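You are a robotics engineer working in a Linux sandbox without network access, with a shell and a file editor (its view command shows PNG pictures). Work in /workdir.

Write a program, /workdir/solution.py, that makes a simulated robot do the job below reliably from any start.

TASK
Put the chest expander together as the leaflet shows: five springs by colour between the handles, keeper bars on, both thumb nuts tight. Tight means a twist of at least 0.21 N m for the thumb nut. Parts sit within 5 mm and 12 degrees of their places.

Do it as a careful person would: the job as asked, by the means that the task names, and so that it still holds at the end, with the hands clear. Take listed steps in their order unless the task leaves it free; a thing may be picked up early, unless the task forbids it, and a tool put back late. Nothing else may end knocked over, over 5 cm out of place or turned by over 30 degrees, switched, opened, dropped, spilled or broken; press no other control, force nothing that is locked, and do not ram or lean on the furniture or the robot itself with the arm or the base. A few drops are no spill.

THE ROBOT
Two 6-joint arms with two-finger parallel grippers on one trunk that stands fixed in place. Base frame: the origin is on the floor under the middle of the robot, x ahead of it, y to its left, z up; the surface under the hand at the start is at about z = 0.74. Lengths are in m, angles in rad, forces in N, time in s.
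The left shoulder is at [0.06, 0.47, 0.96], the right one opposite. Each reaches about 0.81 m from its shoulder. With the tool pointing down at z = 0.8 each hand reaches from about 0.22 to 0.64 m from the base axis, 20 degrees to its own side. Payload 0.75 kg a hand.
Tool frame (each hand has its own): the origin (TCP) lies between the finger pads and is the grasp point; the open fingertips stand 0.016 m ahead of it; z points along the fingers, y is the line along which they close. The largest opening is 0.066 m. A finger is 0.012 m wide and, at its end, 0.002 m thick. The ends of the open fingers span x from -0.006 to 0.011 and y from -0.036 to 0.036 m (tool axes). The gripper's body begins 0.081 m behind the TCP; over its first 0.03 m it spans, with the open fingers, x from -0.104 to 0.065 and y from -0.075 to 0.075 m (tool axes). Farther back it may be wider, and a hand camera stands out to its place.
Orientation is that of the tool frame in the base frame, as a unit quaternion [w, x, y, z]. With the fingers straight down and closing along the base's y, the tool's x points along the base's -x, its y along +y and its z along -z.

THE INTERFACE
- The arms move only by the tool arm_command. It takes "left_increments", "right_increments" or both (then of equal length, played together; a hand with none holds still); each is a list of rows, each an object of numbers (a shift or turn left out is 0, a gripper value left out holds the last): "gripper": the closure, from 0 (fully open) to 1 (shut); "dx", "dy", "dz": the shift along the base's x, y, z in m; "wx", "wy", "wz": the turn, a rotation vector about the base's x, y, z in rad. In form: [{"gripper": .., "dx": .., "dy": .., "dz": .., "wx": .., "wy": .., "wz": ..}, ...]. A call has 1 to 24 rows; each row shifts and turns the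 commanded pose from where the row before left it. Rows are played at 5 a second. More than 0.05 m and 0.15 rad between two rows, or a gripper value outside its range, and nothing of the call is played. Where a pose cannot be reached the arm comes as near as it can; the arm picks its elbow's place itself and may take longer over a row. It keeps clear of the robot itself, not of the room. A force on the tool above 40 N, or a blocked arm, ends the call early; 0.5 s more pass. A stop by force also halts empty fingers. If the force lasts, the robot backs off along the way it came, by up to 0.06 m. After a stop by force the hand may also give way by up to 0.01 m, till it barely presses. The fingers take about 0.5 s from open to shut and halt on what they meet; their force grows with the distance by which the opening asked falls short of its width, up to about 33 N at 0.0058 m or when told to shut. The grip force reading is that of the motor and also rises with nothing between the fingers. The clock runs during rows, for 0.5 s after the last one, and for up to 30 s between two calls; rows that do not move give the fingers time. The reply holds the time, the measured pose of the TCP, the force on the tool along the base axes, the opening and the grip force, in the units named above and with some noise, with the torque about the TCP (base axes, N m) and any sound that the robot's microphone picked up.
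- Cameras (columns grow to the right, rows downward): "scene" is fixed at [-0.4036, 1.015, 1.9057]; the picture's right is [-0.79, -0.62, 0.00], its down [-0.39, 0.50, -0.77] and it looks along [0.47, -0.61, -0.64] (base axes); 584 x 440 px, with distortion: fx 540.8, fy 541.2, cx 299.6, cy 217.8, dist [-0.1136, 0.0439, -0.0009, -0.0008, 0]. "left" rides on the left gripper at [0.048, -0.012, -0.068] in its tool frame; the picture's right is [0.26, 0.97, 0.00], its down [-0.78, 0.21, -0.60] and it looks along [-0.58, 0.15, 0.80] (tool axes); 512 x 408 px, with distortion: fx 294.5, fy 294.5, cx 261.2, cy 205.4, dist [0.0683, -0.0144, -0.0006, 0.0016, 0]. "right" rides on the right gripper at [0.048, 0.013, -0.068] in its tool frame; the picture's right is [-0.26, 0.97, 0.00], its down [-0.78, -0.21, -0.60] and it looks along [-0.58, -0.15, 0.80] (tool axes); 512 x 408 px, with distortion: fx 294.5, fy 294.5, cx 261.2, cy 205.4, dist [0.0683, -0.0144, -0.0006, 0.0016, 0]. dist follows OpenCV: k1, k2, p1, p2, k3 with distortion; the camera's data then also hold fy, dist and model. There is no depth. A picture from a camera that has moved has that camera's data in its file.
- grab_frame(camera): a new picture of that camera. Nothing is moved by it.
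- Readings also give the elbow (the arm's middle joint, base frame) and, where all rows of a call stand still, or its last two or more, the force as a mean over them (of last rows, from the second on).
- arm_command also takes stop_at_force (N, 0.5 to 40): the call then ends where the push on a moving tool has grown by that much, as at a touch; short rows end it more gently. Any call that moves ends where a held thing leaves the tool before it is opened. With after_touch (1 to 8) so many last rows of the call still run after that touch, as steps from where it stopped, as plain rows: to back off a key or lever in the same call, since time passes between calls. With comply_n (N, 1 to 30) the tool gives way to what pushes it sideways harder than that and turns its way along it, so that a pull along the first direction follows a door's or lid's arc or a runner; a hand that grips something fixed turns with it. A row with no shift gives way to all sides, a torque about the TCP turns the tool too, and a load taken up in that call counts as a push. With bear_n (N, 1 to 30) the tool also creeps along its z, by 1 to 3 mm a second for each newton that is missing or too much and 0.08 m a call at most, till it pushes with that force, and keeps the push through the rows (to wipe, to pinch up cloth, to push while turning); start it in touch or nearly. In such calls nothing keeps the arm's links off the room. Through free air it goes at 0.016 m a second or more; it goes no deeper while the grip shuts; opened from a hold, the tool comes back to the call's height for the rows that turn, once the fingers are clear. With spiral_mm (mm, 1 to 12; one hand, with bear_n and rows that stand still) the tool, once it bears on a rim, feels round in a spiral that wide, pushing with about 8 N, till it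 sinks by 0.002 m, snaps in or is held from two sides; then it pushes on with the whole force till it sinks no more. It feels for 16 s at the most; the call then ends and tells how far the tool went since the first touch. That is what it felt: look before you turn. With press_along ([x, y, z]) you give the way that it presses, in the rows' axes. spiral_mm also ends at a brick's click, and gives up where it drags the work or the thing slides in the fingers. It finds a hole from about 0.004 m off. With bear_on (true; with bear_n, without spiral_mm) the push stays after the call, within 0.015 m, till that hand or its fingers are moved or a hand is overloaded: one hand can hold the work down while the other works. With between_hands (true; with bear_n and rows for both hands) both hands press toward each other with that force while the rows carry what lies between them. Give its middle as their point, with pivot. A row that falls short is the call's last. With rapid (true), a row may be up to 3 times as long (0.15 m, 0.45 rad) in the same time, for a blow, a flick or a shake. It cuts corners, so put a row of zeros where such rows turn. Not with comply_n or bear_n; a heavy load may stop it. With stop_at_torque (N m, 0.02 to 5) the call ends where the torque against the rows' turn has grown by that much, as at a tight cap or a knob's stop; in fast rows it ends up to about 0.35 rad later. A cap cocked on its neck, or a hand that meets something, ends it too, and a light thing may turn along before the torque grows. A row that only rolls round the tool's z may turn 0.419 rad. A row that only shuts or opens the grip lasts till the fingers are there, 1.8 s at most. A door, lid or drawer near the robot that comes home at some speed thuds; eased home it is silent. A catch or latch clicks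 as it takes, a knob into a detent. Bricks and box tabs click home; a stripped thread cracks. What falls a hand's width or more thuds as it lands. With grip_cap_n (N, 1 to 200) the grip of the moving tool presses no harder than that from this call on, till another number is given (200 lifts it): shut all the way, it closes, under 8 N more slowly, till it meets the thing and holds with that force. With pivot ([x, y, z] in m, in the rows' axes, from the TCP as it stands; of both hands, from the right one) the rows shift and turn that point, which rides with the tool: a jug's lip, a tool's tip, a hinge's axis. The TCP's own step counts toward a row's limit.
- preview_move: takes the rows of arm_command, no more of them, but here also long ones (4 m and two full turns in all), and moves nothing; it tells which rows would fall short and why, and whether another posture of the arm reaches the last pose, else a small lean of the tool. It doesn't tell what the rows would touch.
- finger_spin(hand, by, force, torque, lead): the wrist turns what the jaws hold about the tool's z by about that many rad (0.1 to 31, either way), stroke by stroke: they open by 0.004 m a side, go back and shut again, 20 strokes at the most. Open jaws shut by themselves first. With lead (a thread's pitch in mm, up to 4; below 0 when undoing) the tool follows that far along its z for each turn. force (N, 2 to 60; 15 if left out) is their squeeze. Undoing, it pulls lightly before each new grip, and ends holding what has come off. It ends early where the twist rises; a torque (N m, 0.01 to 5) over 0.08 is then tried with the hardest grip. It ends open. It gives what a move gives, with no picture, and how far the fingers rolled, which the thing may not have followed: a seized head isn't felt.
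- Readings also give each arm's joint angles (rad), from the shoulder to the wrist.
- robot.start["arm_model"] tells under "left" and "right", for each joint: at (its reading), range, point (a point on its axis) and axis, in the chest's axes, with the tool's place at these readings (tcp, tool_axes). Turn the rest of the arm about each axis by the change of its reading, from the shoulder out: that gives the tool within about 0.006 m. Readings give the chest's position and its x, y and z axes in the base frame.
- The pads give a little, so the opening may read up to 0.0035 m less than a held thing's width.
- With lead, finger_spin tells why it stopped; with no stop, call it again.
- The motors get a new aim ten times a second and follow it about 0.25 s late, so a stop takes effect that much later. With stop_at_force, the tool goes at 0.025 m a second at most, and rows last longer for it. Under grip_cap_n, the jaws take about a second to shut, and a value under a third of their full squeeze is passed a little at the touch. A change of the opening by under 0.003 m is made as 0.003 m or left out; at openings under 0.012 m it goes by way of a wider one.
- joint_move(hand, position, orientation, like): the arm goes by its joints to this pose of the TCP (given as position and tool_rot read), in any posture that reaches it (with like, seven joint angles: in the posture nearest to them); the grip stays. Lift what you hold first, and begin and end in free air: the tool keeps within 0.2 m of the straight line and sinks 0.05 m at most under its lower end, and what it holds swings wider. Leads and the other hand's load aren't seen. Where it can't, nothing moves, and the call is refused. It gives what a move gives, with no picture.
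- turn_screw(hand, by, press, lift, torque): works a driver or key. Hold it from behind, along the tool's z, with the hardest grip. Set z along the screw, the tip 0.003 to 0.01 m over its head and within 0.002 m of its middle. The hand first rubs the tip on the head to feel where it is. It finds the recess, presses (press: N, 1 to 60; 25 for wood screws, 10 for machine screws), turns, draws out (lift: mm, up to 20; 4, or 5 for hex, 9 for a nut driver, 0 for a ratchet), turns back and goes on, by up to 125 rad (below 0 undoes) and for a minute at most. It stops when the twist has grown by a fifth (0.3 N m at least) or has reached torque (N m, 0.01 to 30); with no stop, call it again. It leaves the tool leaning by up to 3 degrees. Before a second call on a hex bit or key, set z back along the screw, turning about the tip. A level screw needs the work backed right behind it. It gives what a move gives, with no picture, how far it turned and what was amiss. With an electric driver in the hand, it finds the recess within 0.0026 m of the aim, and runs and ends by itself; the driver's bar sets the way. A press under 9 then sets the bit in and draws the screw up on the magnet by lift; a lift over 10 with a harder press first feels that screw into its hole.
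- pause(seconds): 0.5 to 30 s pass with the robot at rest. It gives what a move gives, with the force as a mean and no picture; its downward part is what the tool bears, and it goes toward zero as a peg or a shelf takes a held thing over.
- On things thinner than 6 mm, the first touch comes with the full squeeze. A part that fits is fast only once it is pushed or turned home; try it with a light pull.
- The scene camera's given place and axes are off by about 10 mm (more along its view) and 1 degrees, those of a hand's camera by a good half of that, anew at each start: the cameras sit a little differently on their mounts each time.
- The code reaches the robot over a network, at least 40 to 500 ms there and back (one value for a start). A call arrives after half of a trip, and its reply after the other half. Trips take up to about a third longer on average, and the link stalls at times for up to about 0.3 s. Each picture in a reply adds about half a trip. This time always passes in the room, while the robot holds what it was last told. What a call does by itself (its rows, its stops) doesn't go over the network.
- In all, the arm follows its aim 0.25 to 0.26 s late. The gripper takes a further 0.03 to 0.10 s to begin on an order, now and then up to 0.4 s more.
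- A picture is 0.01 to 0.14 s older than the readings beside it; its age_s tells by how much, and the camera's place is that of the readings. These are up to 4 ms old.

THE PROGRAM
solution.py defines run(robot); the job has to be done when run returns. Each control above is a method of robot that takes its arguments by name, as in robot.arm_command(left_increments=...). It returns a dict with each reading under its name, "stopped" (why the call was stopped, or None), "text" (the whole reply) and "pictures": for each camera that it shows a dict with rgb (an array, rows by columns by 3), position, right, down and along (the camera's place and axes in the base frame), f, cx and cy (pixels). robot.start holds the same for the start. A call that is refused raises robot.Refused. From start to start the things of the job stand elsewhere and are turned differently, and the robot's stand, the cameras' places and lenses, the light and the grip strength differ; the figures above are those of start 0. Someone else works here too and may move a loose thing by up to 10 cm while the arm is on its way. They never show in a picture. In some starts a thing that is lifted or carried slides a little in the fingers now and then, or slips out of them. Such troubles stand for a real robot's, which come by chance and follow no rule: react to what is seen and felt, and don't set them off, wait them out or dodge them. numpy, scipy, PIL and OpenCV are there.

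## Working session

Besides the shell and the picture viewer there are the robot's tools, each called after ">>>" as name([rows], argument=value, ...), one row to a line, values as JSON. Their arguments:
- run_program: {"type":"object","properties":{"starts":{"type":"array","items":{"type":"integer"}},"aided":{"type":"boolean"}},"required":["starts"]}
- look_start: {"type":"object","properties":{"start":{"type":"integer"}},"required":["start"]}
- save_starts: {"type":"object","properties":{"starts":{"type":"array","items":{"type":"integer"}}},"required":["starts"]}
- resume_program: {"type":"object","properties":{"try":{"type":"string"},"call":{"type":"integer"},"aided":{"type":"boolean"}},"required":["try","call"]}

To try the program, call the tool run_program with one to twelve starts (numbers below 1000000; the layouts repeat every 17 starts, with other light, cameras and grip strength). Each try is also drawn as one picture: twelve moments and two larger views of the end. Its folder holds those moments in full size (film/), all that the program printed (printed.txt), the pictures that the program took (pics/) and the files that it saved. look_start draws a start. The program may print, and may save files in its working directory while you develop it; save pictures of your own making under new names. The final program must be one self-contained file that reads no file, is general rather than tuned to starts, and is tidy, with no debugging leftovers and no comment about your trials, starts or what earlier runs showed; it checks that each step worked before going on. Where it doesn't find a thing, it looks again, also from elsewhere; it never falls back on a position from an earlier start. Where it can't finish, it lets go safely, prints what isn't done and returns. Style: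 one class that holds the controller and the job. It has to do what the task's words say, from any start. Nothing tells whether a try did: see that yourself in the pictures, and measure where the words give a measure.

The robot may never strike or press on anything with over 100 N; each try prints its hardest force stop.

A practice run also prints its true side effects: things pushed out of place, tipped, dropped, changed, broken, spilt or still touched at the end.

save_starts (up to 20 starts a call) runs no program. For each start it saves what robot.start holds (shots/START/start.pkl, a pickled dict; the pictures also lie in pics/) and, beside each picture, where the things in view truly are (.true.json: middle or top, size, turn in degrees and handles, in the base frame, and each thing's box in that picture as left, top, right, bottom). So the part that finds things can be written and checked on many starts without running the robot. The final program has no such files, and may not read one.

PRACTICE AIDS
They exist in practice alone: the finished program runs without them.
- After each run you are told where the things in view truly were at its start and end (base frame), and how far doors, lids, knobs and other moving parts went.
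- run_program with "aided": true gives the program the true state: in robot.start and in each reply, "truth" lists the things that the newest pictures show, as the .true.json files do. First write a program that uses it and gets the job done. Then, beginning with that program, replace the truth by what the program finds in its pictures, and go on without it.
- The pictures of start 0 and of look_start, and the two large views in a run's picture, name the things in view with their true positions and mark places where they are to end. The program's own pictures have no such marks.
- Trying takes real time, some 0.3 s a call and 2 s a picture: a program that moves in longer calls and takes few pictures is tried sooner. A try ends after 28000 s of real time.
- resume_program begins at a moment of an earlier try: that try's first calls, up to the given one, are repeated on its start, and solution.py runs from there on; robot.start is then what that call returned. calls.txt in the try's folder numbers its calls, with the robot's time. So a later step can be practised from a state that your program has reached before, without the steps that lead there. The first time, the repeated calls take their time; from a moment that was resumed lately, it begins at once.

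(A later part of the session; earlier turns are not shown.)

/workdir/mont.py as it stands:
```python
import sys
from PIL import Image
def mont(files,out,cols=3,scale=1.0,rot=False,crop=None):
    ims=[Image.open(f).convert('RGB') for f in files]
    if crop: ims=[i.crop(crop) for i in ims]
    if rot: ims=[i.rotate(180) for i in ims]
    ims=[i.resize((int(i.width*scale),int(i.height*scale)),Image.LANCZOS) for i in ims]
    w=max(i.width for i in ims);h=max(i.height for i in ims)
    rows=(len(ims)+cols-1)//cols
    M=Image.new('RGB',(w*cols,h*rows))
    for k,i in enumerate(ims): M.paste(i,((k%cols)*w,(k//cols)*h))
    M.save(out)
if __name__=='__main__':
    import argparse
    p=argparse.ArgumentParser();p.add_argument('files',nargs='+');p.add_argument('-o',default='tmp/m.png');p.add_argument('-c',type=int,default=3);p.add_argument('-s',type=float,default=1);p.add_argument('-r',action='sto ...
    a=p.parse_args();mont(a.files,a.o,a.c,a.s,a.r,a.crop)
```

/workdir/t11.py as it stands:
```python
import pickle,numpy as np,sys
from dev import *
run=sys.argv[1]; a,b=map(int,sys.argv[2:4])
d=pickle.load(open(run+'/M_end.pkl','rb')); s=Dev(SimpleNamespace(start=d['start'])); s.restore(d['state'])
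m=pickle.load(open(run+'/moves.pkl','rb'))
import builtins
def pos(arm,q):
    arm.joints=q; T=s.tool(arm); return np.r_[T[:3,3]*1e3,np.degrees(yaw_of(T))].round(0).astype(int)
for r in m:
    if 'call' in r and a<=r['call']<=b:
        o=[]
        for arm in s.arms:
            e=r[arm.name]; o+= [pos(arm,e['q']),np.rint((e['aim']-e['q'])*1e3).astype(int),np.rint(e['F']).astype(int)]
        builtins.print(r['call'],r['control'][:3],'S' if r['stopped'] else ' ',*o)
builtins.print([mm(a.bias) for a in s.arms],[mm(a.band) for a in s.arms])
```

View /workdir/tmp/m.png

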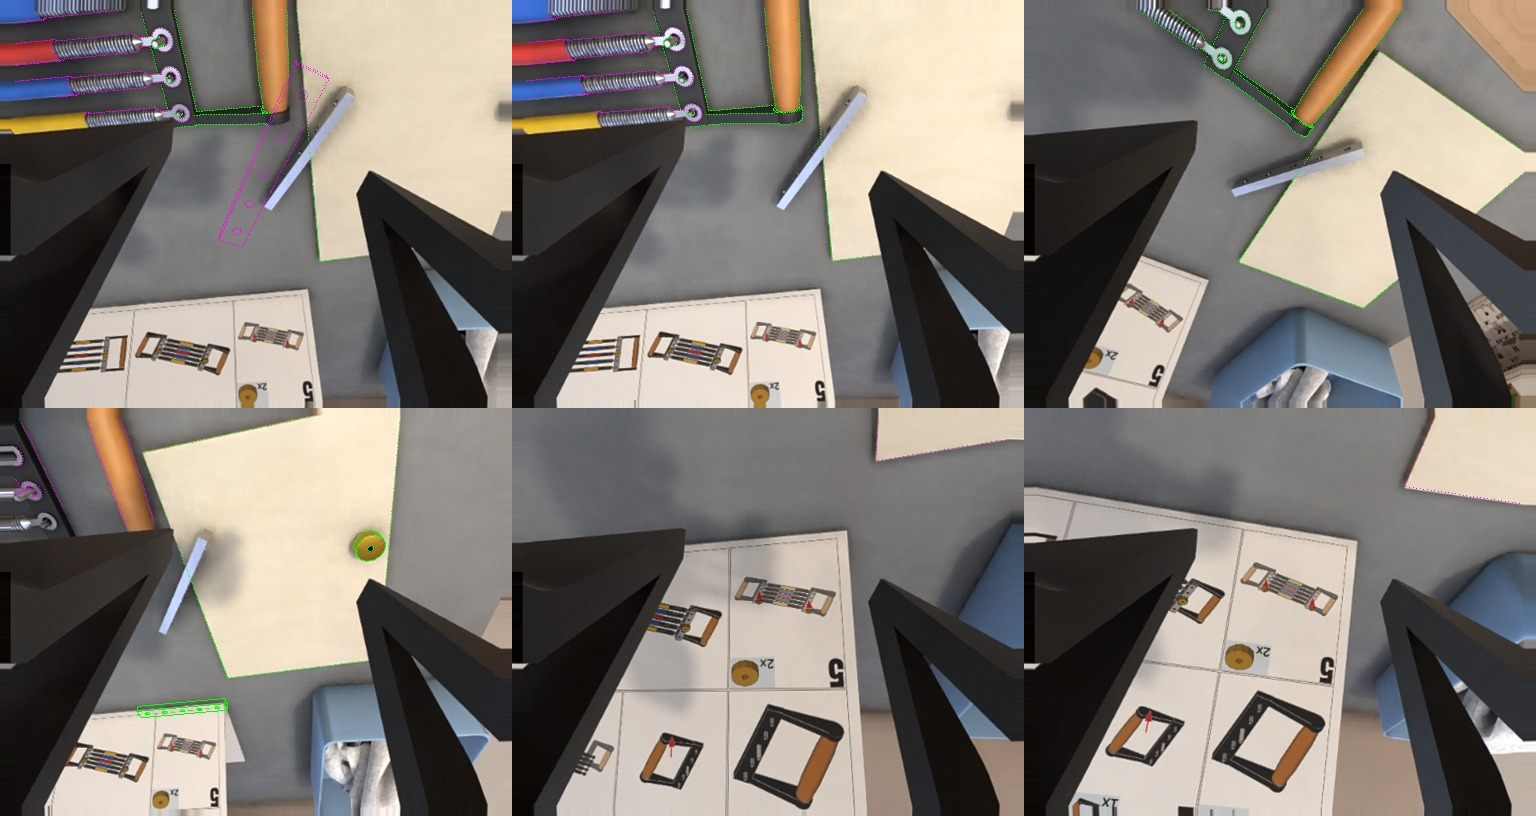

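```bash
cd /workdir; export OMP_NUM_THREADS=1; grep -n "stopover" runs/028_start223/log.txt; python3 t11.py runs/028_start223 315 345 | cut -c1-200; python3 t11.py runs/028_start223 456 480 | cut -c1-200; python3 mont.py runs/028_start223/L0318.jpg runs/028_start223/L0321.jpg runs/028_start223/L0335.jpg runs/028_start223/L0459.jpg runs/028_start223/L0557.jpg runs/028_start223/L0559.jpg -c 3 -s 1
```

```text
37:101 stopover handle left [376.  -4. 740.   0.   0. 180.] 0 0
94:261 stopover keeper bar left [376.  16. 740.   0.   0.   0.] 0 0
105:287 stopover keeper bar left [376.  16. 740.   0.   0.   0.] 0 0
160:426 stopover thumb nut left [416.   0. 740.   0.   0. -60.] 0.17 0
315 arm   [ 355  452 1006  180] [ -5 -15 -19   0  -1   3] [ 0 -1 -5] [ 355 -448 1011 -179] [  0 -11  -6   0  -4   2] [0 0 0]
316 arm   [ 356  453 1007 -180] [ -3 -15 -16   0  -3   3] [ 1 -1 -4] [370  14 832 -90] [  4 -13 -13   3  -4 -10] [-10 -14   1]
317 pau   [ 356  453 1007 -180] [ -3 -15 -16   0  -3   3] [ 1 -1 -3] [370  14 832 -90] [  4 -13 -13   3  -4 -10] [ -9 -14   1]
319 arm   [ 356  453 1007 -180] [ -3 -15 -14   0  -3   3] [ 2 -1 -3] [374  20 784 -89] [ -2 -14  -3   2 -13  -7] [ -8 -10   3]
320 pau   [ 356  453 1008 -180] [ -3 -13 -14   0  -3   3] [ 2  0 -2] [374  20 783 -89] [ -2 -16  -3   2 -13  -7] [ -8 -10   3]
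322 arm   [ 356  453 1008 -180] [ -3 -13 -14   0  -3   3] [ 2 -1 -3] [374  20 783 -89] [ -2 -16  -3   2 -10  -7] [-3 -4  2]
323 arm   [ 356  453 1008 -180] [ -3 -13 -14   0  -3   3] [ 1 -1 -2] [373  18 778 -89] [ -2 -29   9   5 -14  -3] [ 7  8 -1]
324 arm   [ 357  453 1009 -180] [ -3 -13 -12   0  -3   3] [ 1  0 -3] [374  20 766 -89] [ -1  -7 -10   2  -3   4] [-3 -3  4]
325 arm   [ 357  453 1009 -180] [ -3 -13 -12   0  -3   3] [ 2 -1 -2] [375  19 763 -89] [ 1 -5 -1  4 -4  6] [7 9 7]
326 arm   [ 357  453 1009 -180] [ -3 -13 -12   0  -3   3] [ 2 -1 -2] [375  19 763 -90] [ 1 -3  0  6 -3 -6] [2 2 7]
327 arm   [ 357  453 1009 -180] [ -3 -13 -12   0  -3   3] [ 2 -1 -2] [375  19 764 -89] [ 2 -1  0  6 -1 -2] [-2 -2  8]
328 arm   [ 357  453 1009 -180] [ -3 -13 -12   0  -3   3] [ 2  0 -2] [375  19 839 -89] [ -1 -45  -9  -2  -5   4] [ 0  1 -5]
329 arm   [ 357  453 1009 -180] [ -3 -11 -12   0  -3   3] [ 2  0 -1] [375  19 840 -89] [ -1 -45  -5   0 -11   1] [ 0  0 -6]
330 arm   [ 357  453 1009 -180] [ -3 -11 -12   0  -3   3] [ 3  0 -2] [374  18 840 -90] [  7  -6 -16  -3   0   3] [ -8 -11   2]
331 pau   [ 357  453 1009 -180] [ -3 -11 -11   0  -3   3] [ 3 -1 -1] [373  17 838 -90] [  4  -9 -16   2  -3  -4] [ -9 -14   0]
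333 arm   [ 357  453 1009 -180] [ -3 -11 -11   0  -3   3] [ 2 -1 -2] [372  18 779 -90] [ -1 -13   4   3  -8  -8] [1 2 2]
334 pau   [ 357  453 1009 -180] [ -3 -11 -11   0  -3   3] [ 2 -1 -2] [372  18 779 -90] [ -1 -13   3   3  -8  -8] [1 1 3]
336 arm   [ 357  453 1009 -180] [ -1 -11 -11   0  -3   5] [ 3 -1 -2] [371  17 777 -89] [ -1 -14  -3   2  -1   2] [2 4 2]
337 arm   [ 357  453 1009 -180] [ -1 -11 -11   0  -3   5] [ 2  1 -1] [374  19 777 -89] [ -1 -31 -20  -3   4   4] [ 2  2 -4]
338 arm   [ 357  453 1009 -180] [ -1 -11 -11   0  -3   5] [ 2  0 -1] [374  19 765 -89] [ -1  -7 -22   6   2  -4] [-10 -14   4]
339 arm   [ 357  453 1009 -180] [ -1 -11 -11   0  -3   5] [ 3  0 -1] [375  21 764 -89] [-1 -6 -6  5  1 -7] [-2 -3  5]
340 arm   [ 357  453 1009 -180] [ -1 -11 -11   0  -3   5] [ 1  0 -2] [374  21 764 -89] [ 0 -5 -5  1  2  5] [ -8 -12   6]
341 arm   [ 357  453 1009 -180] [ -1 -11 -11   0  -3   5] [ 2 -1 -1] [374  21 764 -89] [-1 -3 -3 -1  3 -1] [ -7 -11   6]
342 arm   [ 357  453 1009 -180] [ -1 -11 -11   0  -3   5] [ 1  0 -1] [375  21 845 -89] [ -1 -39 -25   0   8   0] [ 0 -1 -6]
343 arm   [ 357  453 1010 -180] [ -1 -10 -11   0  -3   5] [ 2  0 -1] [376  22 848 -89] [ -1 -37 -19   3   5   0] [ 4  4 -5]
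344 arm   [ 357  453 1010 -180] [ -1 -10 -11   0  -3   5] [ 1  0 -2] [ 355 -448 1008 -180] [ -4 -13 -22  -4   0   4] [ 0  1 -5]
345 arm   [319  15 934 160] [  3  -8 -16  -1   0   0] [-7 13 -3] [ 355 -449 1010 -180] [ -3 -11 -19  -2   0   4] [ 1  0 -5]
[array([  0., -12.,  -6.,   0.,  -6.,   0.]), array([  8.9,   7. ,  -8.6,  28.5, -10.7, -29.9])] [array([ 4.6, 11. ,  9.2,  2.4,  3.1,  4.8]), array([ 6.8, 13.8,  6.9,  3.2,  1.8,  3.2])]
457 arm   [ 360  451 1008  180] [ -4 -16 -14  -3   2  -2] [ 1 -1 -3] [ 414    2  782 -119] [ -8 -12   0   8  -6  -8] [0 2 3]
458 pau   [ 360  451 1008  180] [ -4 -16 -14  -3   2  -2] [ 0 -1 -3] [ 414    2  782 -119] [ -8 -12   0   8  -5  -8] [1 2 4]
460 arm   [ 360  451 1008  180] [ -4 -16 -14  -3   2  -2] [ 1 -1 -2] [ 413    3  781 -119] [ -8 -12  -2   4  -1  -3] [0 1 4]
461 arm   [ 360  451 1008  180] [ -4 -16 -14  -3   2  -2] [ 0  0 -2] [ 415    1  781 -119] [ -2 -29  -8   0  -1   5] [ 3  4 -2]
462 arm   [ 360  451 1010  180] [ -4 -14 -12  -3   2  -2] [ 0 -2 -3] [ 415    0  766 -120] [ -8  -5 -11   7   3 -11] [2 3 4]
463 arm   [ 360  451 1010  180] [ -4 -14 -12  -3   2  -2] [ 1 -2 -2] [ 416   -1  764 -119] [  0  -3 -13   6  -5  -8] [-11 -12   7]
464 arm   [ 360  451 1010  180] [ -4 -14 -12  -3   2  -2] [ 1 -1 -2] [ 415    0  764 -120] [  0  -3  -9   5  -9 -10] [-4 -5 10]
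465 arm   [ 360  451 1010  180] [ -4 -14 -12  -3   2  -2] [ 0 -1 -2] [ 415    0  764 -119] [ -1  -1 -11   3  -9  -8] [-11 -14  11]
466 arm   [ 360  451 1010  180] [ -4 -14 -12  -3   2  -2] [ 1 -1 -2] [ 420   -2  764 -119] [  8  -1 -10   3  -5   0] [-10 -12  10]
467 arm   [ 360  452 1010 -180] [ -2 -14 -12  -3   2  -2] [ 1  0 -3] [ 419   -2  802 -119] [ -2 -39 -23  -1   5   1] [ 3  5 -5]
468 arm   [ 360  452 1010 -180] [ -2 -14 -12  -3   2  -2] [ 1 -1 -2] [ 418   -3  839 -119] [ -2 -45 -18  -1   0   5] [ 0  1 -7]
469 arm   [ 361  452 1010 -180] [ -2 -14 -10  -3   2  -1] [ 2 -1 -1] [ 590 -452  839 -178] [-32  12 -54   1  17   6] [-14   0   2]
470 arm   [ 361  452 1010 -180] [ -2 -14 -10  -3   2  -1] [ 2 -1 -1] [ 597 -465  838 -180] [ -8 -13 -12   1  -4   1] [-15   0   1]
471 arm   [ 361  452 1010 -180] [ -2 -14 -10  -3   2  -1] [ 2  0 -1] [ 598 -465  806 -180] [ -2 -10   2   3 -10  -2] [2 1 3]
472 pau   [ 361  452 1011 -180] [ -2 -12 -10  -3   2  -1] [ 1  0 -1] [ 598 -464  803 -180] [ -2 -14   2   1  -8  -2] [-1  0  3]
474 arm   [ 361  452 1011 -180] [ -2 -12 -10  -3   2  -1] [ 2 -1 -1] [ 599 -464  768 -180] [ 9 -9  0 -3 -5 10] [2 0 3]
475 arm   [ 361  452 1011 -180] [ -2 -12 -10  -3   2  -1] [ 1 -1 -1] [ 598 -463  765  180] [  0  -6  -5   7 -10  -8] [-8  1 10]
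476 arm   [ 361  452 1011 -180] [ -2 -12 -10  -3   2  -1] [ 1 -1 -1] [ 600 -462  765  180] [ 0 -3 -6  0 -3 -5] [0 0 6]
477 arm   [ 361  452 1011 -180] [ -2 -12 -10  -3   2  -1] [ 2  0 -2] [ 600 -462  765  180] [ 0 -1 -6 -4  2  0] [-4  0  8]
478 arm   [ 361  452 1011 -180] [ -2 -12 -10  -3   2  -1] [ 1 -1  0] [ 600 -462  765  180] [ 0 -1 -7 -6  4  0] [5 0 1]
479 arm   [ 361  452 1011 -180] [ -2 -12 -10  -3   2  -1] [1 0 0] [ 601 -461  803  180] [  0 -35 -15  -6  -3  10] [ 2  0 -6]
480 arm   [ 361  452 1011 -180] [ -2 -12 -10  -3   2  -1] [ 0 -2  0] [ 603 -462  805  180] [  0 -31 -15  -1   2   5] [10  0 -6]
[array([  0., -12.,  -6.,   0.,  -6.,   0.]), array([  8.9,   7. ,  -8.6,  28.5, -10.7, -29.9])] [array([ 4.6, 11. ,  9.2,  2.4,  3.1,  4.8]), array([ 6.8, 13.8,  6.9,  3.2,  1.8,  3.2])]
```

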